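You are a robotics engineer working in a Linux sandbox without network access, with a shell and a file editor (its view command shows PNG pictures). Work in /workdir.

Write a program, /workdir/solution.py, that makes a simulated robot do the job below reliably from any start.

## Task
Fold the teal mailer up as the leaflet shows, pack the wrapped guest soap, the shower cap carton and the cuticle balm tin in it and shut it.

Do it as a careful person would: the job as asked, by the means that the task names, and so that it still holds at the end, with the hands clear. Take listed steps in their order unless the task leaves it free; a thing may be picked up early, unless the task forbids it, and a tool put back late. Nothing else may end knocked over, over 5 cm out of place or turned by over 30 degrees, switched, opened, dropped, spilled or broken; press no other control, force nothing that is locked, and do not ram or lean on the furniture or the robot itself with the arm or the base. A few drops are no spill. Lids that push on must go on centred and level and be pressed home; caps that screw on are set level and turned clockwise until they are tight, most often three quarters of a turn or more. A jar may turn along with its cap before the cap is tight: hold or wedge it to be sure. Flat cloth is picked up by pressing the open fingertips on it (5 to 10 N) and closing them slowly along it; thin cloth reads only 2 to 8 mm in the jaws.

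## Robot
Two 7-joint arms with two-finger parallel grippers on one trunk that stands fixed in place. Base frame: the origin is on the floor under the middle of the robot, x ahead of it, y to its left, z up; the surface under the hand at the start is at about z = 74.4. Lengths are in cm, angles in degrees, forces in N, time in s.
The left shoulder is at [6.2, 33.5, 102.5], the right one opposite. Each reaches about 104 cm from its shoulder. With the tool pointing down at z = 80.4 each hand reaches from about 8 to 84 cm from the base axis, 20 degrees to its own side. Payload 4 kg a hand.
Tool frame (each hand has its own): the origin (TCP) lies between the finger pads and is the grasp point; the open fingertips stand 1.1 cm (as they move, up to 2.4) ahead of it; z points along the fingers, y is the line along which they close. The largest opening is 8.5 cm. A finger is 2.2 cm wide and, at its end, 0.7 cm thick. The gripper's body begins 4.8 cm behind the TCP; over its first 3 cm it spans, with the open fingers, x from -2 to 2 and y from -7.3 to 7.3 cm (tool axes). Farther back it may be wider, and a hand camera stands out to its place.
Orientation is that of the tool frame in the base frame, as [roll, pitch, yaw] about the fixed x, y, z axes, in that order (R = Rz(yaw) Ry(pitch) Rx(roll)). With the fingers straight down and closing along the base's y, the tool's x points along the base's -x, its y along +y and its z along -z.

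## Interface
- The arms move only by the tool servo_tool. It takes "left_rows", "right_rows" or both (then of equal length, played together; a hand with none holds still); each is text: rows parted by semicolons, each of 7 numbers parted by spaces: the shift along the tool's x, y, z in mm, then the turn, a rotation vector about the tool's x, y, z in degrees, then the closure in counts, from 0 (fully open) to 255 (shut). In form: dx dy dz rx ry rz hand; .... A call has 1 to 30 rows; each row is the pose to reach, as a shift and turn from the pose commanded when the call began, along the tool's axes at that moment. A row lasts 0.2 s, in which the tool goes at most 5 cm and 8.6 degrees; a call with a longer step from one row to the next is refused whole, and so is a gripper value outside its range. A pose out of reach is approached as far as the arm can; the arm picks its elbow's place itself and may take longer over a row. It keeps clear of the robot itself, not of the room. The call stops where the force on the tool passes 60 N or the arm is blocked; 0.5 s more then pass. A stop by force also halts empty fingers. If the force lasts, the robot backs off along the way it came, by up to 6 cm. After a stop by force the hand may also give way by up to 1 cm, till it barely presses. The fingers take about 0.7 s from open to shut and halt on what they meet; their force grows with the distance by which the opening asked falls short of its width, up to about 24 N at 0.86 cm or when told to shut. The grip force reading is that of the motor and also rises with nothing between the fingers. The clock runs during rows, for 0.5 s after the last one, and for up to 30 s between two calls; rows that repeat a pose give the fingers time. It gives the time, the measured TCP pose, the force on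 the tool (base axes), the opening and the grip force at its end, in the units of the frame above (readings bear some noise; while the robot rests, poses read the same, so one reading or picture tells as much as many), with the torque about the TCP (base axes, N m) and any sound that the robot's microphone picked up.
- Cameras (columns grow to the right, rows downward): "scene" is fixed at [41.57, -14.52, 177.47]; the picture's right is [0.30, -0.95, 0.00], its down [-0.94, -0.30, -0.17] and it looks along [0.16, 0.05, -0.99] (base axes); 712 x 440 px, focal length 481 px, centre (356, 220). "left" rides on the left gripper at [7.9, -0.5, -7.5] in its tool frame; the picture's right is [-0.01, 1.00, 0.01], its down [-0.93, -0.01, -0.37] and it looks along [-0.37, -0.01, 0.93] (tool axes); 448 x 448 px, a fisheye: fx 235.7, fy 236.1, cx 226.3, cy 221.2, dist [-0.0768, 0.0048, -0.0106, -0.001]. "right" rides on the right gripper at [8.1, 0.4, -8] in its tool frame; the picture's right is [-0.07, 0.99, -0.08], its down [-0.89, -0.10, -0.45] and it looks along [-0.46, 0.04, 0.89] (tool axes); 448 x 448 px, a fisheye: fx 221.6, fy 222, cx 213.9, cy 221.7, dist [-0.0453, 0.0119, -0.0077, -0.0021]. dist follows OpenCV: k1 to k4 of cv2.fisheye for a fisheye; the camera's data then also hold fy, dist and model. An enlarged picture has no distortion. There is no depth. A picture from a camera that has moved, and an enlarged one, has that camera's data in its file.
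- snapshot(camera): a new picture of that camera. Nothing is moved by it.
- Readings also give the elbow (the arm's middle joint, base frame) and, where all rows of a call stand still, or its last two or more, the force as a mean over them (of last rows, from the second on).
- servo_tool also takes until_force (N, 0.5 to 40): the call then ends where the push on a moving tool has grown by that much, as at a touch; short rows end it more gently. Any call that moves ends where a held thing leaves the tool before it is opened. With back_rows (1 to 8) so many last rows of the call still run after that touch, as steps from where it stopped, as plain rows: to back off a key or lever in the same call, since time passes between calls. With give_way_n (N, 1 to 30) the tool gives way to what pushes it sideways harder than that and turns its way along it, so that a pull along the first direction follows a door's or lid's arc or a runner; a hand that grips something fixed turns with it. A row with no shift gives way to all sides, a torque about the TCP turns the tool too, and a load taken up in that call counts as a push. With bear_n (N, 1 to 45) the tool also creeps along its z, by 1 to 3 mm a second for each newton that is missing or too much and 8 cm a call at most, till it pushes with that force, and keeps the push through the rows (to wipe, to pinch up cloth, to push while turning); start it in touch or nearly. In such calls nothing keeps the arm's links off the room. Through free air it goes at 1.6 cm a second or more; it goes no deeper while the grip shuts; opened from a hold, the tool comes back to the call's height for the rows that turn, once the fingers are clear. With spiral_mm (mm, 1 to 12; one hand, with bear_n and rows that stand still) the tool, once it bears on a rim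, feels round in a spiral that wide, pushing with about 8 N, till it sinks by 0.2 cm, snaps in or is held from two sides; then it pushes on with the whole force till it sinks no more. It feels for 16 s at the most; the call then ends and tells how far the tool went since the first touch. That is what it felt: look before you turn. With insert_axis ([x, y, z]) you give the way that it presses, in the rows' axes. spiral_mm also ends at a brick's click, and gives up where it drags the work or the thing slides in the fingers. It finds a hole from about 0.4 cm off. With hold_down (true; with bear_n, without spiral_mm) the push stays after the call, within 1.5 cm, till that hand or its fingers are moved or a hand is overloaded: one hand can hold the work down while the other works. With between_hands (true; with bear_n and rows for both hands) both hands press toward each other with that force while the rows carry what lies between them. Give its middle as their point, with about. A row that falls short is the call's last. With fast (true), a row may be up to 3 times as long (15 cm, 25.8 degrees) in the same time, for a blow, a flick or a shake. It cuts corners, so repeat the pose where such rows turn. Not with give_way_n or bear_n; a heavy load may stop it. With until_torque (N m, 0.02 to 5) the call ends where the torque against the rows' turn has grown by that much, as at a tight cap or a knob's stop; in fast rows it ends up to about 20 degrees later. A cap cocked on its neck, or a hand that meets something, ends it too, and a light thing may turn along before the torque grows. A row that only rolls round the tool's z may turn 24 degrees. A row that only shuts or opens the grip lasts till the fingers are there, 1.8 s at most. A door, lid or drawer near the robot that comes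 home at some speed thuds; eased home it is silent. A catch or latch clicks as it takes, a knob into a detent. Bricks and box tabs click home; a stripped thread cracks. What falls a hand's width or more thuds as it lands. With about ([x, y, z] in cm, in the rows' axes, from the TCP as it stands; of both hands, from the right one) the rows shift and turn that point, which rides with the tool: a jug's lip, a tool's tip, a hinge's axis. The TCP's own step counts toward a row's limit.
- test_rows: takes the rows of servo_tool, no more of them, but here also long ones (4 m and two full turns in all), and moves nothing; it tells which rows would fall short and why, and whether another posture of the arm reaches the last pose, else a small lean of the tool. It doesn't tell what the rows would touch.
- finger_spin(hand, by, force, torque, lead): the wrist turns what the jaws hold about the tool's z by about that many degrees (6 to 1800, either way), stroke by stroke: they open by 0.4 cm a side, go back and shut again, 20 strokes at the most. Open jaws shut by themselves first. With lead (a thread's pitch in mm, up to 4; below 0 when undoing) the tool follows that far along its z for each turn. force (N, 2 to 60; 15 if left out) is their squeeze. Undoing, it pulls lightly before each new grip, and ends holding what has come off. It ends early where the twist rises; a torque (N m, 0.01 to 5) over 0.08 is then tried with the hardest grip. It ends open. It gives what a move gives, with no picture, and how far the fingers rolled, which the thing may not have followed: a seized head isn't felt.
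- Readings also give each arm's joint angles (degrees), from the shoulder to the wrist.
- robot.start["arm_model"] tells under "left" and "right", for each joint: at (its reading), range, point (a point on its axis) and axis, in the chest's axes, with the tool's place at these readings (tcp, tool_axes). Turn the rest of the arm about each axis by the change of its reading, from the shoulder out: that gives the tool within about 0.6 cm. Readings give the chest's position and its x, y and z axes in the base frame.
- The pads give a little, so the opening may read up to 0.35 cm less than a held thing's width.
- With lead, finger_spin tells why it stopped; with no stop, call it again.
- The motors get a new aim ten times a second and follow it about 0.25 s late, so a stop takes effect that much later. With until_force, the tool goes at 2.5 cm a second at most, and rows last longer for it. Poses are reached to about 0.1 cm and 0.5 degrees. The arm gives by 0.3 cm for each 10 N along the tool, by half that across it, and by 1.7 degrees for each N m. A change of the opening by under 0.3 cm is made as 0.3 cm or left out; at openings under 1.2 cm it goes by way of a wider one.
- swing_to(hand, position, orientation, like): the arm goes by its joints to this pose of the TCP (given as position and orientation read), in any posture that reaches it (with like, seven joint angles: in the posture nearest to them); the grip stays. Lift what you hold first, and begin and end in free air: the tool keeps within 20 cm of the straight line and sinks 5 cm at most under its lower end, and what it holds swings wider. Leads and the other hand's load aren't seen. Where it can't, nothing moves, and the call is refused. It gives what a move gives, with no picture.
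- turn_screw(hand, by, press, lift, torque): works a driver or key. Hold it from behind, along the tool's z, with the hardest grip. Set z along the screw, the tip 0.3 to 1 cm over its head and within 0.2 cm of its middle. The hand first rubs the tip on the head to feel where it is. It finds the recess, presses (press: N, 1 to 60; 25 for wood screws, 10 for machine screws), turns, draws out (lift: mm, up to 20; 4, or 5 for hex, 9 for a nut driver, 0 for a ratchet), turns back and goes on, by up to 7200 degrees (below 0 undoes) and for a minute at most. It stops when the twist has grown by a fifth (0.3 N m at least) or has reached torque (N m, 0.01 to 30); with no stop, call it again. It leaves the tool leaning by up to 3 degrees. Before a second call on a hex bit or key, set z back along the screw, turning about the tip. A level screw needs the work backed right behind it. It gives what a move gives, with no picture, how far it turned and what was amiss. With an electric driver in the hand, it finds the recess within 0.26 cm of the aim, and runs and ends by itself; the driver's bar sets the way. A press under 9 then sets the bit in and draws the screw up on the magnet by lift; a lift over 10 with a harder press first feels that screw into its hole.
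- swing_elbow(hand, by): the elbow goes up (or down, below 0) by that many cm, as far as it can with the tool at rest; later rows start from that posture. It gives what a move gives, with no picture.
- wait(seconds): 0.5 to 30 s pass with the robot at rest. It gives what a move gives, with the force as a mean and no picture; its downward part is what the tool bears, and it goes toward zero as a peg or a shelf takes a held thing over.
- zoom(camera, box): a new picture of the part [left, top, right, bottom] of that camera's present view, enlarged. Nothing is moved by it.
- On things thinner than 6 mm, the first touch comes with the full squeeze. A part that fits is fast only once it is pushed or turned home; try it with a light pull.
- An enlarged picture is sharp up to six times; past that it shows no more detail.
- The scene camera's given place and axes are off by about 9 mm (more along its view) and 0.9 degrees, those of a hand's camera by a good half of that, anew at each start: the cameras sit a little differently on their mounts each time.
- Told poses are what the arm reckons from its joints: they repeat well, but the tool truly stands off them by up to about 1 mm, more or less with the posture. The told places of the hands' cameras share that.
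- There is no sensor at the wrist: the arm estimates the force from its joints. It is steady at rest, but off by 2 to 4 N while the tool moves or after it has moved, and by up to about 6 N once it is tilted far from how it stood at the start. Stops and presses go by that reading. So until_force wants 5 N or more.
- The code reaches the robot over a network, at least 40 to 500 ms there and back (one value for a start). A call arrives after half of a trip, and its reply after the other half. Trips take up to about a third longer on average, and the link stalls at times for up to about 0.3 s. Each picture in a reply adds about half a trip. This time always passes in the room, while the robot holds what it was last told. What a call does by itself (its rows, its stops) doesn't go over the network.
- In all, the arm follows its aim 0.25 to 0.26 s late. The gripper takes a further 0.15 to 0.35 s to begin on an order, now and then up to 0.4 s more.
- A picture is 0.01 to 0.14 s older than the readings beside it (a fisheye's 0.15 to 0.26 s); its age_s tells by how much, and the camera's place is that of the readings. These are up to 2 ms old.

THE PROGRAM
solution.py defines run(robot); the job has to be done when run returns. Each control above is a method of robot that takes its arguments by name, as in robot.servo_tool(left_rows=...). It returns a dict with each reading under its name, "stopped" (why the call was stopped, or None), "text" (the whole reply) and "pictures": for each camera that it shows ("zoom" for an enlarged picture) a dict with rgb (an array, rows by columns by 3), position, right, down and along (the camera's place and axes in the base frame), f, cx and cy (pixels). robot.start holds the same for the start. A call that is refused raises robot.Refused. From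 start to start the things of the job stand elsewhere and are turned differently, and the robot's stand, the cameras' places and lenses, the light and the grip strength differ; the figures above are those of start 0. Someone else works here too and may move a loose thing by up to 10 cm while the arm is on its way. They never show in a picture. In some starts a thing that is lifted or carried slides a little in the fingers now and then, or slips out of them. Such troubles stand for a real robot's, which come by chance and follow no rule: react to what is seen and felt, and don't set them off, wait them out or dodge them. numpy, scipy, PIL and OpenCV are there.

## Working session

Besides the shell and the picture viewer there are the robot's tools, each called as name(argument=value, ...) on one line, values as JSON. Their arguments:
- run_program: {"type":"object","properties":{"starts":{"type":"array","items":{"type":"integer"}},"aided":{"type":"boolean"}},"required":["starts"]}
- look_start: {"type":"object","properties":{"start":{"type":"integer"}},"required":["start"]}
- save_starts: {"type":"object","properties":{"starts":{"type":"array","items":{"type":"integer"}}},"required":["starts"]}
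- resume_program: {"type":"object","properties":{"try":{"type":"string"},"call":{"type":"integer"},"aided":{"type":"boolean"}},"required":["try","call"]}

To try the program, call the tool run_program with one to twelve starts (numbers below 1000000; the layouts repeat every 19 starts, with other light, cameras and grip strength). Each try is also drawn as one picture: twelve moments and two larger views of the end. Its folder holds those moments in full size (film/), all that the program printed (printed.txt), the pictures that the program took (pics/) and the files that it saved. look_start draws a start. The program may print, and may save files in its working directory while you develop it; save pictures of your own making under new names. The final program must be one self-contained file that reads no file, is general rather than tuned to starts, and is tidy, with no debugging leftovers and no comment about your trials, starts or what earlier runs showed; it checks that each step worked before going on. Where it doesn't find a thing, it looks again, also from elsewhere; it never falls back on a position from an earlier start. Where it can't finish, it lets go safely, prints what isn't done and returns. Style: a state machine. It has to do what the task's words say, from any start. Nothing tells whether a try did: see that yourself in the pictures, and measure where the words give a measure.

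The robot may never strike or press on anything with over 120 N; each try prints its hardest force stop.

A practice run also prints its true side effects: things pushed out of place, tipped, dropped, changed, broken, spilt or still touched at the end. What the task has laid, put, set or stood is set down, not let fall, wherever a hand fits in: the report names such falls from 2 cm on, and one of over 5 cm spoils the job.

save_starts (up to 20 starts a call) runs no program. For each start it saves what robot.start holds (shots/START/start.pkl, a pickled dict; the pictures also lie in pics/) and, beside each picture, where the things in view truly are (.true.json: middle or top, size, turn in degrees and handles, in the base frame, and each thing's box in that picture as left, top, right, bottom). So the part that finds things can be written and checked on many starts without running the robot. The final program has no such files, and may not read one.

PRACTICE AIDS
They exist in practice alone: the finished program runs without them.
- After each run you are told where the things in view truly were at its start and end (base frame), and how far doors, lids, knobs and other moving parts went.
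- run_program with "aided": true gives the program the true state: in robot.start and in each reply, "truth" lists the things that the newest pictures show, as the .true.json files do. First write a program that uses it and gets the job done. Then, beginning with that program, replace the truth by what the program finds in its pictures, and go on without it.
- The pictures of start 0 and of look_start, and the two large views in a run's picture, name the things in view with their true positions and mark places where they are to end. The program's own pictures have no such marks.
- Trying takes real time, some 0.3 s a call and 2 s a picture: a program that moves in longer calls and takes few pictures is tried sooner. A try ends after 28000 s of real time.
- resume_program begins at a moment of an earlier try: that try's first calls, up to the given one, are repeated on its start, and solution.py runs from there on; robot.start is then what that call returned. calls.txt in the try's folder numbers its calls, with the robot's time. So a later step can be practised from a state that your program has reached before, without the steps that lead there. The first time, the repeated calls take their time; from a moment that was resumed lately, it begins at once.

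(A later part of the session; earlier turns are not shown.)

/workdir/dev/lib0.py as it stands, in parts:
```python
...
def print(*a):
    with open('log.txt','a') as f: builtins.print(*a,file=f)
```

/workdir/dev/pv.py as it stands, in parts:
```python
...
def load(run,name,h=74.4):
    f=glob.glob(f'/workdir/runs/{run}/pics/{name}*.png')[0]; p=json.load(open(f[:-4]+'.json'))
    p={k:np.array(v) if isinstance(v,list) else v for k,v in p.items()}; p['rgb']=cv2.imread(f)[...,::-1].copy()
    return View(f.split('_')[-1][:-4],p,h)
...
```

```bash
cd /workdir && sed -n '/== bend_side_up/,$p' runs/059_start69/log.txt | dev/C 330 | head -60; echo; echo REF; sed -n '/== bend_side_up/,/== end_bracing/p' runs/059_start73/log.txt | head -24 | dev/C 260;  grep -h '^  load' runs/059*/log.txt | grep True | awk '{print $4"/"$5}' | sort -n | tr '\n' ' ' | cut -c1-700; dev/P 059_start69 'zoom' 
```

```text
== bend_side_up #156 wide 50
nudged #158 |l[24.8 -0.6 9.5] F[1 1 1] w0.00 |r[-4. -5.6 3.4] F[0 0 2] w0.22 |M[-0.1 -0.1 0.1] 0 0 bw=44
tipped #159 |l[24.8 -0.5 1.7] F[1 0 1] w0.00 |r[-5.5 -6.8 4.9] F[1 0 3] w0.22 |M[-0.8 -0.2 3.3] 0 19 bw=46 fw=70 row=19
under #160 |l[18.6 -0.6 4.3] F[ 2 1 -1] w0.00 |r[-5.5 -6.7 4.9] F[2 1 3] w0.22 |M[-0.8 -0.1 3.3] 0 19 fw=70 row=19
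raised #161 |l[10.3 -0.5 9.2] F[0 1 0] w0.00 |r[-4.1 -6.7 3.3] F[0 1 2] w0.22 |M[-0.2 -0.1 0.2] 0 0 fw=70 liw=5 low=85 lwt=6 row=7
fit #168 [51. -8.1 74.3] -89.5 match 0.79 left outer=42 right outer=7 back=47 |M[ 0. -0.1 0.1] -0.5 bw=47 low=39 row=6
== stand_walls_up #172 wide 55
upright #175 |l[-4.3 -5.6 3.2] F[-3 0 -1] w0.22 |r[8.5 1.5 7. ] F[2 1 6] w8.50 |M[-0.1 0.1 0.1] 0 0 low=39 rlw=12 row=6
held #177 |l[-4.2 -5.6 3.2] F[-4 0 -2] w0.22 |r[8.4 1.5 6.3] F[ 1 2 16] w8.50 |M[0. 0.1 0.1] 0 0 low=38 rlw=4 row=6
== roll_side_in #182 wide 55
raised #183 |l[11. -0.5 9.3] F[19 -5 4] w0.00 |r[-9.2 2. 6.1] F[-13 5 14] w8.50 |M[-0.6 -0.1 1.1] 2 6 liw=-10 llw=14 low=79 lwt=-10 rlw=20 row=6
rolled #184 |l[ 8.4 -0.2 4.3] F[-1 4 13] w3.20 |r[-8.3 1.5 5.8] F[0 0 5] w8.50 |M[-1.1 -1.3 0.1] 4 0 liw=3 llw=82 low=83 rlw=21 row=7
! stopped in row 5 (left hand): the held thing left the tool
closed #187 |l[9.1 1.6 2.7] F[-1 5 15] w6.91 |r[-8.4 1.7 5.8] F[-1 1 6] w8.50 |M[-1. -1. 0.1] 3 0 lbe=98 liw=21 llw=75 rfe=85 rlw=18 row=6
side #188 |l[22.1 -2.9 11.8] F[0 2 0] w3.49 |r[-8.2 1.6 5.8] F[0 0 7] w8.50 |M[-0.7 -1.7 0.1] 6 0 bw=84 llw=72 lwt=73 l=-5 rfe=84 rlw=14 row=4
SETBACK the inner wall's tabs have not clicked home #189 |l[-22.1 -2.9 11.8] F[0 2 0] w3.49 |r[8.2 1.6 5.8] F[0 0 7] w8.50 |M[ 0.7 -1.7 0.1] 6 0 bw=84 llw=72 lwt=73 l=-5 rfe=84 rlw=14 row=4
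load left False -0.01 0.1
== roll_side_in #192 wide 55
fit #195 [ 49.5 -10.6 74.3] -83.4 match 0.61 front=96 back=81 |M[-1.8 -0. 0.1] -0.6 bw=84 liw=19 l=-5 rfe=83 rlw=13 row=4
! left hand out of reach, approached as far as the arm can: row 13 (row 13: joint 4 at its end (1 is at the shoulder); short by 2.2 cm and 8.0 degrees)
SETBACK a pose is out of reach #197 |l[-21. -2.6 9.4] F[0 1 1] w4.79 |r[6. 2.4 5.8] F[-2 -1 7] w8.50 |M[-1.8 -0. 0.1] -1 0 bw=84 low=72 lwt=72 l=-5 rfe=83 rlw=13 row=4
load left False -0.05 0.0
! left hand out of reach, approached as far as the arm can: row 5 (row 5: joint 4 at its end (1 is at the shoulder); short by 2.8 cm and 0.0 degrees)
== roll_side_in #200 wide 55
fit #203 [ 49.5 -10.5 74.3] -83.2 match 0.61 front=95 back=81 |M[-1.8 -0. 0.1] 0.2 bw=84 liw=19 l=-5 rfe=83 rlw=12 row=4
! left hand out of reach, approached as far as the arm can: row 12 (row 12: joint 4 at its end (1 is at the shoulder); short by 1.1 cm and 4.0 degrees)
SETBACK a pose is out of reach #205 |l[-21.9 -2.4 9.9] F[0 2 2] w4.79 |r[6.1 2.4 5.8] F[-2 -1 7] w8.50 |M[-1.8 -0. 0.1] 0 0 bw=84 low=72 lwt=72 l=-5 rfe=83 rlw=12 row=4
load left False -0.05 0.0
! left hand out of reach, approached as far as the arm can: row 5 (row 5: joint 4 at its end (1 is at the shoulder); short by 2.3 cm and 0.0 degrees)
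== roll_side_in #208 wide 55
fit #211 [ 49.4 -10.5 74.3] -82.6 match 0.60 front=95 back=80 |M[-1.7 -0. 0.1] -0.4 bw=84 liw=19 l=-5 rfe=83 rlw=12 row=4
! left hand out of reach, approached as far as the arm can: row 11 (row 11: joint 4 at its end (1 is at the shoulder); short by 0.8 cm and 3.0 degrees)
SETBACK a pose is out of reach #213 |l[-23.1 -2. 11.2] F[1 1 2] w4.79 |r[6.1 2.4 5.8] F[-2 0 8] w8.50 |M[-1.7 -0. 0.1] -0 0 bw=84 llw=72 lwt=71 l=-5 rfe=83 rlw=11 row=4
load left False -0.05 0.1
! left hand out of reach, approached as far as the arm can: row 5 (row 5: joint 4 at its end (1 is at the shoulder); short by 2.2 cm and 0.0 degrees)
load left False -0.05 0.0
load right False 0.00 0.3

REF
== bend_side_up #136 wide 55
nudged #138 |l[-3.9 -5.7 3.3] F[1 0 2] w0.21 |r[24.8 -0.5 9.5] F[-2 2 1] w0.00 |M[ 0.4 -0.1 0.2] 0 0 bw=42
tipped #139 |l[-5.5 -6.9 4.8] F[3 0 2] w0.21 |r[24.7 -0.5 1.8] F[-2 0 1] w0.00 |M[-0.6 -0.2 3.4] 0 19 bw=44 fw=70 low=19
under #140 |l[-5.6 -6.8 4.8] F[ 2 -1 1] w0.21 |r[18.4 -0.5 4.5] F[-2 1 2] w0.00 |M[-0.6 -0.1 3.4] 0 20 fw=70 low=19
raised #141 |l[-4.2 -6.8 3.2] F[2 0 1] w0.21 |r[10.1 -0.5 9.4] F[0 0 1] w0.00 |M[ 0. -0.1 0.1] 0 0 fw=70 low=6 riw=5 rwt=6
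fit #148 [51.1 8.5 74.6] -90.3 match 0.79 right outer=40 left outer=103 back=44 |M[ 0.7 -0.2 0.1] 0.3 bw=45 low=6 row=39
== stand_walls_up #152 wide 54
upright #155 |l[-8.4 1.6 6.8] F[3 0 0] w8.50 |r[ 4.2 -5.6 3.5] F[-1 0 1] w0.21 |M[ 0.6 -0. 0.1] 0 0 llw=2 low=6 row=39
held #157 |l[-8.4 1.6 6.6] F[ 3 0 10] w8.50 |r[ 4.2 -5.7 3.4] F[-1 1 0] w0.21 |M[ 0.7 -0.1 0.1] 0 0 lfe=86 llw=2 low=6 row=39
== roll_side_in #162 wide 40
raised #163 |l[-8.4 1.6 6.5] F[2 1 8] w8.50 |r[10.1 -0.5 9.5] F[0 0 1] w0.00 |M[ 0.6 -0.1 0.2] 0 0 llw=2 low=4 riw=5 rwt=6
rolled #164 |l[-8.5 1.7 6.5] F[0 1 9] w8.50 |r[ 8.9 -0.4 3.8] F[4 2 8] w1.99 |M[ 0.2 -0.1 0.1] 1 0 llw=2 low=4 riw=63
closed #166 |l[-8.5 1.7 6.5] F[0 2 9] w8.50 |r[9.5 1.5 1.5] F[ 2 -2 7] w0.63 |M[ 0.2 -0.1 0.1] 1 0 llw=3 low=4 riw=107 rwt=73
seated #168 |l[-8.4 1.7 6.7] F[1 2 3] w8.50 |r[9.3 2. 1.7] F[ 3 -1 7] w0.63 |M[0. 0.3 0.4] 1 3 lfe=97 llw=3 low=4 riw=100 rwt=80
seated #169 |l[-8.4 1.7 6.7] F[0 2 3] w8.50 |r[9.2 2.1 1.6] F[ 2 -2 10] w0.63 |M[-0.1 0.2 0.4] 1 2 lfe=97 llw=4 low=4 riw=100 rwt=80
seated #170 |l[-8.4 1.7 6.7] F[0 3 3] w8.50 |r[9.2 2.1 1.4] F[ 3 -1 12] w0.66 |M[-0.1 0.2 0.3] 1 1 lfe=96 llw=7 low=4 riw=100 rwt=80
seated #171 |l[-8.4 1.7 6.7] F[0 3 3] w8.50 |r[9.2 2.1 1.4] F[ 4 -2 15] w0.66 |M[-0.1 0.2 0.3] 1 1 lfe=95 llw=7 low=4 riw=100 rwt=81
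seated #172 |l[-8.5 1.7 6.8] F[0 3 3] w8.50 |r[9.2 2.1 1.3] F[ 4 -2 19] w0.66 |M[-0.1 0.2 0.2] 1 1 lfe=95 llw=8 low=4 riw=98 rwt=82
seated #173 |l[-8.5 1.7 6.8] F[-1 2 3] w8.50 |r[9.2 2.1 1.3] F[ 5 -4 23] w0.66 |M[-0.1 0.2 0.2] 1 1 lfe=94 llw=8 low=4 riw=94 rwt=86
! heard: click, click
seated #174 |l[-8.5 1.7 6.8] F[-1 2 3] w8.50 |r[9.2 2.2 1.2] F[ 5 -3 28] w0.66 |M[-0.2 0.3 0.2] 1 1 lfe=94 llw=9 low=4
side #175 |l[-8.4 1.5 6.5] F[1 1 8] w8.50 |r[22. -3. 12.1] F[-1 0 2] w3.46 |M[-0. -0.2 0.1] 1 0 lfe=94 llw=4 low=4
== end_bracing #175 wide 57
== bend_side_up #184 wide 57
0.04/0.1 0.24/16.8 0.24/16.8 0.24/17.3 0.24/3.5 0.24/3.5 0.24/3.5 0.24/3.6 0.24/3.9 0.27/17.4 0.27/17.6 0.27/17.6 0.29/19.7 0.29/19.7 0.29/20.6 0.32/11.5 0.32/11.8 0.32/11.8 0.32/11.9 0.32/11.9 0.32/12.1 0.32/12.3 0.32/12.5 0.32/12.6 0.32/12.8 0.32/12.8 0.32/13.0 0.32/13.1 0.32/13.2 0.32/13.3 0.32/14.0 0.32/14.2 0.32/14.3 0.32/18.9 0.32/19.0 0.32/19.3 0.33/18.6 0.33/18.7 0.33/18.7 0.33/19.2 0.33/19.2 0.35/10.6 0.35/11.0 0.35/11.0 0.35/11.2 0.35/11.3 0.36/10.0 0.36/10.1 0.36/10.1 0.36/10.2 0.36/10.2 0.36/10.2 0.36/10.3 0.36/10.4 0.36/10.4 0.36/10.5 0.36/10.8 0.36/10.8 0.36/11.0 0.36/16.7 0.36/17.4 0.36/17.5 0.36/17.6 0.36/18.1 0.36/6.1 0.36/6.9 0.36/9.7 0.36/9.7 0.40/17.1 0.40/17.3 0.40/17.3 
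```

View /workdir/dev/v.png

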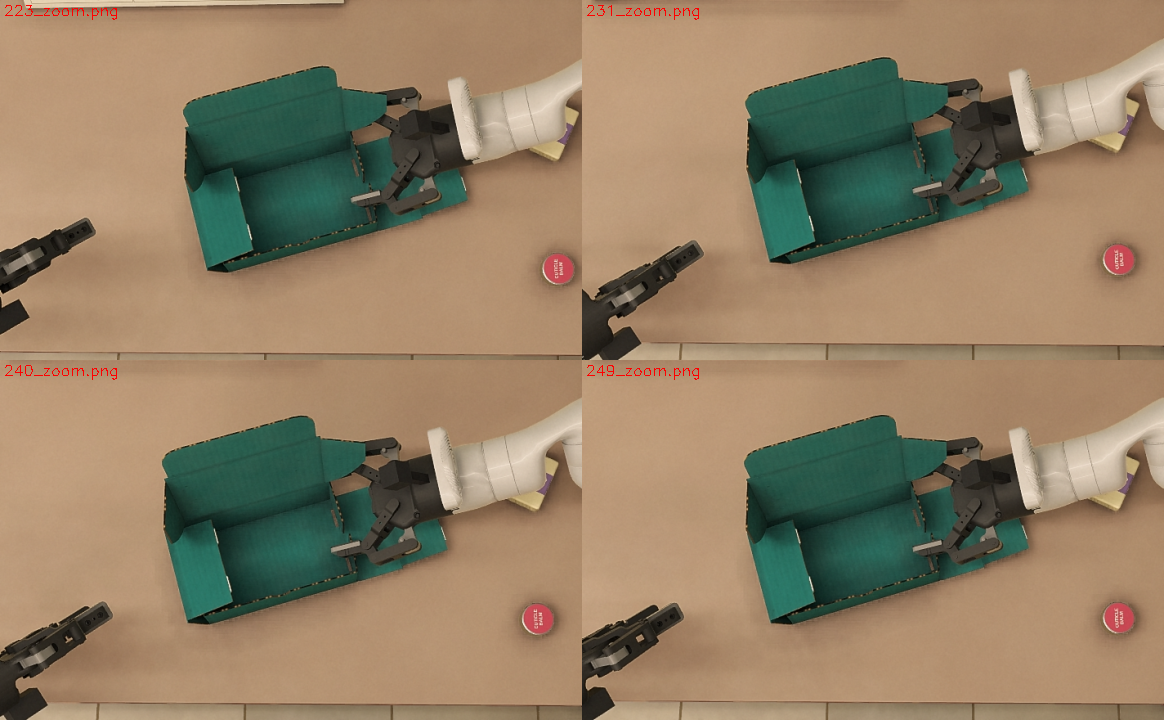

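```bash
cd /workdir && for r in runs/05[5789]_*; do echo -n "${r#runs/0} "; sed -n '/== stand_walls_up/,/^rolled/p' $r/log.txt | grep -E '^(upright|held|raised)' | head -3 | python3 -c "
import sys,re
o=[]
for l in sys.stdin:
    hs=re.findall(r'\|([lr])\[([^]]*)\] F\[([^]]*)\] w([\d.]+)',l)
    tag=l.split()[0]
    h=[x for x in hs if (float(x[3])>8)!=(tag=='raised')][0]
    a=' '.join(re.findall(r'\b(?:bw|l|[lr]lw)=-?\d+',l))
    m=re.search(r'\|M\[([^]]*)\] (-?\d+)',l)
    o.append((h[0]+' z'+h[1].split()[2] if tag!='raised' else '')+' F'+','.join(h[2].split())+' '+a+(' M'+','.join(m.group(1).split()[:2])+'/'+m.group(2) if tag=='held' else ''))
print(' | '.join(o))
"; done; ls runs/059_start69/pics | grep png | grep -B6 223_zoom
```

```text
55_start36 l z6.8 F-2,2,-1 bw=88 llw=7 | l z6.3 F-1,3,8 bw=87 llw=4 M0.2,-0.2/0 |  F0,1,3 bw=87 llw=3
55_start38 l z6.8 F-1,-1,-1 llw=4 | l z6.5 F-1,-1,11 llw=2 M0.3,0.1/0 |  F1,2,-1 llw=2
55_start39 r z6.8 F0,-2,0 rlw=6 | r z6.5 F1,-3,9 rlw=4 M-0.2,-0.1/0 |  F0,1,0 rlw=3
55_start40 r z6.9 F2,2,2 rlw=6 | r z6.5 F1,2,12 rlw=3 M-0.4,0.1/0 |  F8,0,-5 llw=1 rlw=2
55_start41 r z6.9 F-1,4,-3 rlw=5 | r z6.5 F-1,5,10 rlw=2 M-0.3,0.1/0 |  F1,-1,0 rlw=2
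55_start42 r z6.8 F4,0,1 rlw=5 | r z6.3 F5,0,11 rlw=4 M-0.3,-0.3/0 |  F1,-1,-1 rlw=3
55_start43 l z6.9 F-2,0,0 llw=4 | l z6.4 F-2,0,10 llw=3 M0.4,-0.2/0 |  F0,1,0 llw=2
55_start44 l z6.9 F1,0,1 llw=6 | l z6.4 F3,1,10 llw=4 M0.1,-0.1/-1 |  F-2,-1,-2 llw=3
55_start45 l z6.8 F-2,-1,2 llw=5 | l z6.4 F-2,-1,13 llw=3 M0.2,0.1/0 |  F-1,-1,1 llw=2
55_start46 r z6.9 F0,1,2 rlw=5 | r z6.3 F-1,2,12 rlw=3 M-0.1,0.2/0 |  F5,-1,0 bw=90 rlw=4
57_start46 r z6.9 F0,0,-1 rlw=8 | r z6.3 F0,1,7 bw=89 rlw=5 M-0.1,-0.1/0 |  F3,-1,0 rlw=4
57_start47 r z6.8 F1,-2,-3 rlw=5 | r z6.5 F0,-2,9 rlw=2 M-0.4,0./0 |  F2,0,2 rlw=1
57_start48 l z6.8 F0,3,5 llw=4 | l z6.5 F-1,2,16 llw=3 M0.3,-0./0 |  F0,-3,-4 llw=2
57_start49 r z6.8 F3,0,1 rlw=5 | r z6.5 F1,0,11 rlw=3 M-0.5,-0.2/0 |  F1,1,3 rlw=2
57_start50 r z6.8 F1,2,1 rlw=6 | r z6.4 F0,2,11 rlw=4 M-0.1,0./0 |  F0,0,-3 rlw=3
57_start51 l z6.8 F0,0,-4 llw=5 | l z6.4 F1,2,7 llw=3 M0.1,0.1/-1 |  F2,1,0 llw=2
57_start52 r z6.8 F1,2,1 rlw=4 | r z6.5 F2,1,12 rlw=3 M-0.2,0.2/1 |  F1,2,0 rlw=2
57_start53 l z6.9 F-3,1,0 llw=7 | l z6.4 F-2,1,9 llw=4 M0.1,0./0 |  F2,4,-1 llw=3
57_start54 l z6.8 F-3,1,2 llw=5 | l z6.4 F-3,0,10 llw=3 M0.3,-0.1/0 |  F-1,-1,3 llw=2
57_start55 l z6.8 F0,0,0 bw=92 llw=10 l=2 | l z6.3 F2,0,8 bw=92 llw=6 l=2 M-0.,-0.1/0 |  F1,1,1 bw=91 llw=3
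57_start56 r z6.8 F1,0,1 rlw=5 | r z6.4 F0,1,10 rlw=3 M-0.,-0.1/0 |  F4,1,-1 rlw=3
58_start49 r z6.8 F3,1,0 rlw=4 | r z6.5 F4,2,9 rlw=3 M-0.3,-0.2/0 |  F1,-1,1 rlw=2
58_start57 l z6.8 F-1,1,-1 llw=4 | l z6.4 F-1,1,9 llw=3 M0.2,0.1/0 |  F2,3,1 llw=2
58_start58 r z6.8 F2,0,0 rlw=4 | r z6.4 F1,0,10 rlw=2 M-0.2,0./1 |  F2,-1,-1 rlw=2
58_start59 r z6.8 F0,1,-2 bw=90 rlw=5 | r z6.4 F-1,1,10 bw=90 rlw=3 M-0.2,0.1/1 |  F1,0,0 rlw=2
58_start60 r z6.9 F0,-1,1 rlw=7 | r z6.4 F1,0,9 rlw=4 M-0.2,-0.2/0 |  F0,-2,-1 rlw=3
58_start61 r z6.8 F1,0,-1 rlw=2 | r z6.5 F0,1,10 rlw=1 M-0.4,0.2/1 |  F0,0,0 rlw=1
58_start62 l z6.8 F-1,-1,-1 llw=3 | l z6.4 F-2,-1,9 llw=2 M0.3,0.2/0 |  F2,1,1 llw=2
58_start63 l z6.9 F-4,3,2 llw=7 | l z6.3 F-3,2,10 llw=4 M0.2,0.1/-1 |  F0,3,1 llw=3
58_start64 l z6.8 F-1,3,0 llw=4 | l z6.5 F0,1,10 llw=2 M0.3,0.2/0 |  F3,-2,0 llw=2
58_start65 r z6.8 F1,4,0 l=1 rlw=5 | r z6.4 F1,5,12 bw=92 rlw=3 M-0.1,0.2/0 |  F4,-1,-2 llw=-1 rlw=2
58_start66 r z6.8 F-1,-2,-1 rlw=4 | r z6.4 F-1,-2,8 rlw=3 M-0.4,-0.3/0 |  F0,-2,0 rlw=2
58_start67 l z6.9 F-2,0,4 llw=4 | l z6.5 F-1,1,13 llw=2 M0.4,0.1/0 |  F1,-1,-1 llw=2
59_start68 r z6.8 F1,-1,4 rlw=4 | r z6.5 F1,-1,15 rlw=3 M-0.3,0.1/0 |  F-1,-2,1 rlw=2
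59_start69 r z7. F2,1,6 rlw=12 | r z6.3 F1,2,16 rlw=4 M0.,0.1/0 |  F19,-5,4 llw=14 rlw=20
59_start70 l z6.8 F-2,0,1 llw=6 | l z6.4 F-2,1,11 llw=4 M0.,0.2/0 |  F-1,-1,1 llw=3
59_start71 r z6.9 F5,-2,-2 rlw=8 | r z6.3 F4,-1,8 bw=88 rlw=4 M-0.2,-0.2/0 |  F1,0,-1 rlw=3
59_start72 l z6.8 F-1,0,2 llw=6 | l z6.4 F-1,1,11 llw=3 M0.2,-0.1/0 |  F2,-4,2 llw=3
59_start73 l z6.8 F3,0,0 llw=2 | l z6.6 F3,0,10 llw=2 M0.7,-0.1/0 |  F0,0,1 llw=2
59_start74 l z6.8 F-1,-3,0 llw=5 | l z6.4 F0,-3,9 llw=3 M0.2,0.1/0 |  F2,0,-2 llw=2
59_start75 r z6.8 F5,1,0 rlw=4 | r z6.5 F5,1,10 rlw=2 M-0.4,-0./0 |  F3,1,-1 rlw=2
59_start76 l z6.9 F-2,0,0 llw=7 | l z6.3 F-2,0,8 llw=4 M0.1,-0.2/0 |  F1,-3,0 llw=4
59_start77 r z6.8 F1,-2,-1 rlw=4 | r z6.5 F1,-2,10 rlw=2 M-0.3,0./0 |  F-3,1,1 rlw=2
187_left.png
199_scene.png
200_left.png
212_scene.png
213_left.png
214_right.png
223_zoom.png
```

```bash
cd /workdir && cat dev/M; ls dev; cat dev/nopic.py; sed -n '60,100p' dev/debug.py; wc -l dev/mock*.py; grep -n -i 'knuckle\|link\|pad' dev/mock*.py | cut -c1-260 | head -20; nproc
```

```text
#!/usr/bin/env python3
"""M exp.py [kwargs for Mock] : builds the experiment and runs it on the offline replica"""
import sys,glob,os,traceback; os.environ['OMP_NUM_THREADS']=os.environ['OPENBLAS_NUM_THREADS']='1'; sys.path.insert(0,'/workdir/dev')
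import mock,numpy as np,cv2
src=''.join(open(f).read() for f in sorted(glob.glob(os.environ.get('SRC','/workdir/src')+'/*.py'))+['/workdir/dev/debug.py','/workdir/dev/'+sys.argv[1]])
fn='/tmp/built%d.py'%os.getpid(); open(fn,'w').write(src); G={}; exec(compile(src,fn,'exec'),G)
r=eval('mock.Mock(%s)'%(sys.argv[2] if len(sys.argv)>2 else '')); G['MOCK']=r
def log(*a):
    t=' '.join(map(str,a)); c='' if t.startswith('  !') else r.report()
    r.track.append((None,t.split('#')[0],0,0))
    if r.quiet==2:
        if 'WARN' in c or 'SETBACK' in t or t.startswith(('shut','aside')): print(t.split('|')[0]+(t[t.index('|M'):] if t.startswith('shut') else ''),c[c.index('WARN'):] if 'WARN' in c else '')
    else: print((t.split('#')[0]+t[t.index('|M'):] if r.quiet and '|M' in t else t)+('  >> '+c if c else ''))
G['log']=log; G['PICS']='N' in os.environ
try: G['run'](r)
except Exception: print(traceback.format_exc(limit=-2)); r.quiet=0; G['dbg'](G['JOB'],'CRASH',pic=True)
if r.frames:
    f=r.frames[-int(os.environ.get('N',4)):]; f+=[f[0]*0]*(len(f)%2); cv2.imwrite('/workdir/dev/v.png',np.vstack([np.hstack(f[i:i+2]) for i in range(0,len(f),2)]))
import pickle; pickle.dump(r.track,open('/tmp/track.pkl','wb'))
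B
C
F
G
K
KK
KR
L
M
MA
MS
P
R
SC
SD
all.py
all0.png
all1.png
debug.py
e1.py
e2.py
e3.py
e4.py
e5.py
e6.py
e7.py
e8.py
e_side.py
ed.py
f1.py
f2.py
geo.py
inbox.py
lay.png
leaf.png
lib0.py
mock.py
nopic.py
ortho.png
ortho.py
outline.py
pv.py
r1.py
r2.py
scores.py
t1.py
tv.py
v.png
PICS=False
    if aims: j.arms.aim={h:Pose(*p) for h,p in aim.items()}
    d.update(box=fr(d['box']),table=fr(d['table']),packed=[i for i in ITEMS if i.name in d['packed']]); st=d.pop('state'); vars(j).update(d); j.survey=getattr(j,st,None)
    return j
def handzoom(j,cam,p,r):
    v=View(cam,j.robot.snapshot(camera=cam)['pictures'][cam],j.eyes.height); x,y=v.project(p); k=r/v.pixel_size(p)
    try: j.robot.zoom(camera=cam,box=[int(max(0,x-k)),int(max(0,y-k)),int(min(447 if cam!='scene' else 711,x+k)),int(min(439,y+k))])
    except Exception as e: log('zoom',e)
218 dev/mock.py
70:                X+=G(f'link{i}','box',(1.95,.6,2.6),(0,sg*5,-5),'10 0 0')+G(f'inlink{i}','box',(1.95,.6,3.2),(0,sg*2,-5),'10 0 0')
71:                X+=f'<body name="{h}f{i}" gravcomp="1"><inertial pos="0 0 0" mass=".05" diaginertia="1e-5 1e-5 1e-5"/><joint name="{h}y{i}" type="slide" axis="0 {sg} 0" damping="60" armature=".3"/><joint name="{h}z{i}" type="slide" axis="0 0 1" damping="200
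96:                for g,p,q in (('link',(w/2+2.6,a-5),(5.5+1.1*w/8.5,-6.3-2.6*w/8.5)),('inlink',(w/2+.95,a-4.3),(1.3,-7.5))):
2
```

```bash
cd /workdir && H=560 dev/P 059_start69 '^21[34]_' 
```

```text
(no output)
```

View /workdir/dev/v.png

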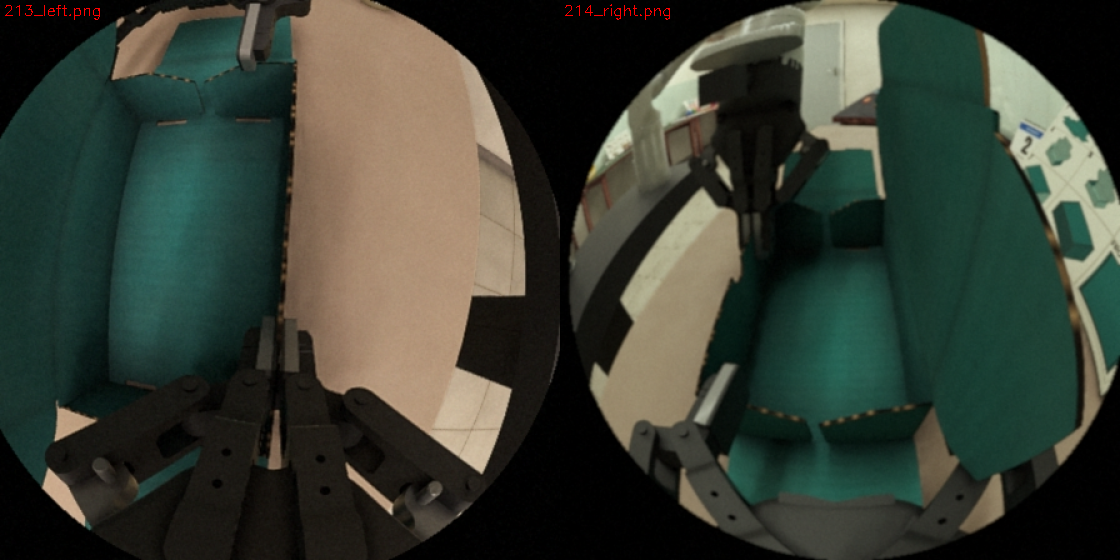

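```bash
cd /workdir && grep -h '^upright' runs/05[89]*/log.txt | grep -o 'w8.50\[[^]]*\]' | sort | awk 'NR%3==0' | tr '\n' ' '; python3 - <<'E'
import pickle
s=pickle.load(open('shots/0/start.pkl','rb'))
m=s['arm_model']['left']
print([j['range'] for j in m['joints']] if 'joints' in m else m.keys())
E
sed -n 1,40p dev/mock.py | cut -c1-200 | grep -n 'def __init__' ; grep -n 'def __init__' dev/mock.py | cut -c1-300; cat dev/e_side.py | head -30
(dev/M nopic.py "layout=17,muc=.27,quiet=0" 2>&1 | sed -n '/== stand_walls_up/,/== end_bracing/p' | cut -c1-330) 
```

```text
w8.50[-32 68 -26 94 -50 60 147] w8.50[-33 67 -26 96 -50 59 148] w8.50[-33 67 -26 96 -50 59 149] w8.50[-33 68 -26 95 -50 59 149] w8.50[-33 69 -26 95 -50 58 149] w8.50[-33 69 -27 95 -49 58 149] w8.50[-33 69 -27 96 -50 58 149] dict_keys(['at', 'range', 'point', 'axis', 'slides', 'tcp', 'tool_axes'])
23:    def __init__(s,m,c):
23:    def __init__(s,m,c):
45:    def __init__(s,layout=17,k=1.,hard=.3,frac=.55,mu=1.,muc=.4,box=None,sets={},items=True,physics=True,quiet=False,seed=0):
def e(a): return vec(cos(a),sin(a))
def run(robot):
    g=Rig(robot); F=g.frame=true_frame(g)
    def refit(): g.frame=true_frame(g); g.frame.c[2]=F.c[2]
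    L=lambda p:g.frame.pose(p,(.6,0,-1),(1,0,0),7)
    A=lambda u,z,w=0:g.frame.pose((u+.7+w/2,0,z),(0,0,-1),(0,1,0),w)
    g.go(right=[A(22.3,1)]*5)
    for k in range(4):
        refit()
        g.go(right=[A(22.3,1)]+[A(22.1,-.2)]*2+[A(20.8,-.2)]*3+[A(15.6+5.3*cos(a),-.1+5.6*sin(a)) for a in (3,6,12,20,30,40)],step=1); g.show('stroke')
        if g.truth['right inner wall']['now']>10: break
    else: return
    g.go(right=[A(15.6+5.7*cos(a),-.1+5.5*sin(a)) for a in (50,60,70,78)],step=1); g.show('78')
    def P(a,b,s=4.2): return vec(9.58,.08)+5.8*e(a)+.5*e(a+b/2)+s*e(a+b)
    for a,b,w in ((0,88,0),(10,95,0),(30,100,0),(50,110,0),(65,120,0),(66,122,7),(75,135,5),(85,155,2.5),(90,172,1.),(90,180,.5)):
        u,z=P(a,b) if a+b<180 else P(a,b,3.5)-(.7+.08,0)
        g.go(right=[A(u,z,w)]*2,step=.6); g.show('%s %s'%(a,b))
    g.go(right=[A(u+.25,z,0)]*3,step=1); g.show('shut')
    g.go(right=[A(u-.5,z,1.6)]*3,step=1); g.show('open')
    g.go(right=[A(u-.5,.8,1.6)]*3,step=1); g.show('deep')
    g.go(right=[A(u+.25,.8,0)]*3,step=1); g.show('shut')
    g.go(right=[A(u-1.75,.8,4)]*3,step=1); g.show('open')
    g.go(right=[A(u-1.75,10,4)],step=2); g.show('up')
    robot.snapshot(camera='left')
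== stand_walls_up #211 wide 55  >> l.pad0/fw:24 l.pad1/fw:24 r.pad0/fw:24 r.pad1/fw:24
upright #214 t=252 |l[-8.4 1.6 6.8] F[-1 0 0] w8.50[-32 66 -25 96 -51 60 149] |r[ 4.2 -5.6 3.3] F[1 0 0] w0.17[ -2 54 -50 105 36 23 30] |M[0.1 0. 0.2] -0 1 bw=92 fw=89 lbe=89 lfe=88 llw=10 low=2 l=6 rbe=89 rfe=88 row=38  >> l.inlink1/llw:2 r.pad0/fw:24 r.pad1/fw:24 WARN {'l:swing': 'dev4 sink4 [-57  38 -77  93  17  71  51]', 'l:
held #216 t=254 |l[-8.4 1.6 6.2] F[0 1 9] w8.49 |r[ 4.2 -5.6 3.2] F[ 0 0 -1] w0.17 |M[0.1 0. 0.2] -0 0 bw=92 fw=91 lbe=89 lfe=87 llw=5 low=2 l=3 rbe=89 rfe=88 row=38  >> l.inlink1/llw:1 l.pad0/lfe:8 r.pad0/fw:24 r.pad1/fw:24
== roll_side_in #221 wide 41  >> l.inlink1/llw:1 l.pad0/lfe:8 r.pad0/fw:24 r.pad1/fw:24
raised #222 t=262 |l[-8.4 1.6 6.1] F[0 1 6] w8.49 |r[10.2 -0.5 9.3] F[0 0 0] w0.00 |M[ 0.2 -0.1 0.2] -1 0 bw=91 fw=92 lbe=89 lfe=78 llw=5 l=2 rbe=89 rfe=89 riw=5 row=88 rwt=6  >> l.inlink1/llw:1 l.pad0/lfe:8 r.pad1/riw:1 WARN {'r:wide': 62.2}
rolled #223 t=268 |l[-8.4 1.6 6. ] F[-1 1 5] w8.49 |r[ 8.9 -0.5 3.4] F[0 0 2] w1.86 |M[ 0.1 -0.2 0.1] -1 0 bw=90 fw=92 lbe=89 lfe=70 llw=6 l=2 rbe=90 rfe=90 riw=59 row=90 rwt=100  >> l.inlink1/llw:2 l.pad0/lfe:7 r.pad0/row:6 r.pad1/riw:1 rbe/row:2 rfe/row:2
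  ! heard: click, click
closed #225 t=272 |l[-8.4 1.6 5.9] F[0 0 4] w8.50 |r[9.4 1.5 1.3] F[-3 0 2] w0.62 |M[-0. -0.2 0.1] -0 0 bw=91 fw=92 lbe=89 lfe=70 llw=7 l=2 rbe=89 rfe=89 riw=92 row=90 rwt=89  >> base/riw:9 l.inlink1/llw:2 l.pad0/lfe:5 r.pad0/row:25 r.pad1/riw:27 rbe/riw:4 rfe/riw:3
side #227 t=278 |l[-8.4 1.6 5.9] F[0 1 3] w8.48 |r[22. -3. 12.] F[0 0 0] w3.50 |M[ 0.2 -0.9 0.1] 3 0 bw=85 fw=85 lbe=89 lfe=80 llw=3 low=2 l=1 rbe=89 rfe=89 riw=91 row=90 rwt=89  >> l.inlink1/llw:2 l.pad0/lfe:4 r.pad0/row:5 r.pad1/riw:5 rfe/rwt:10
== end_bracing #227 wide 55
```

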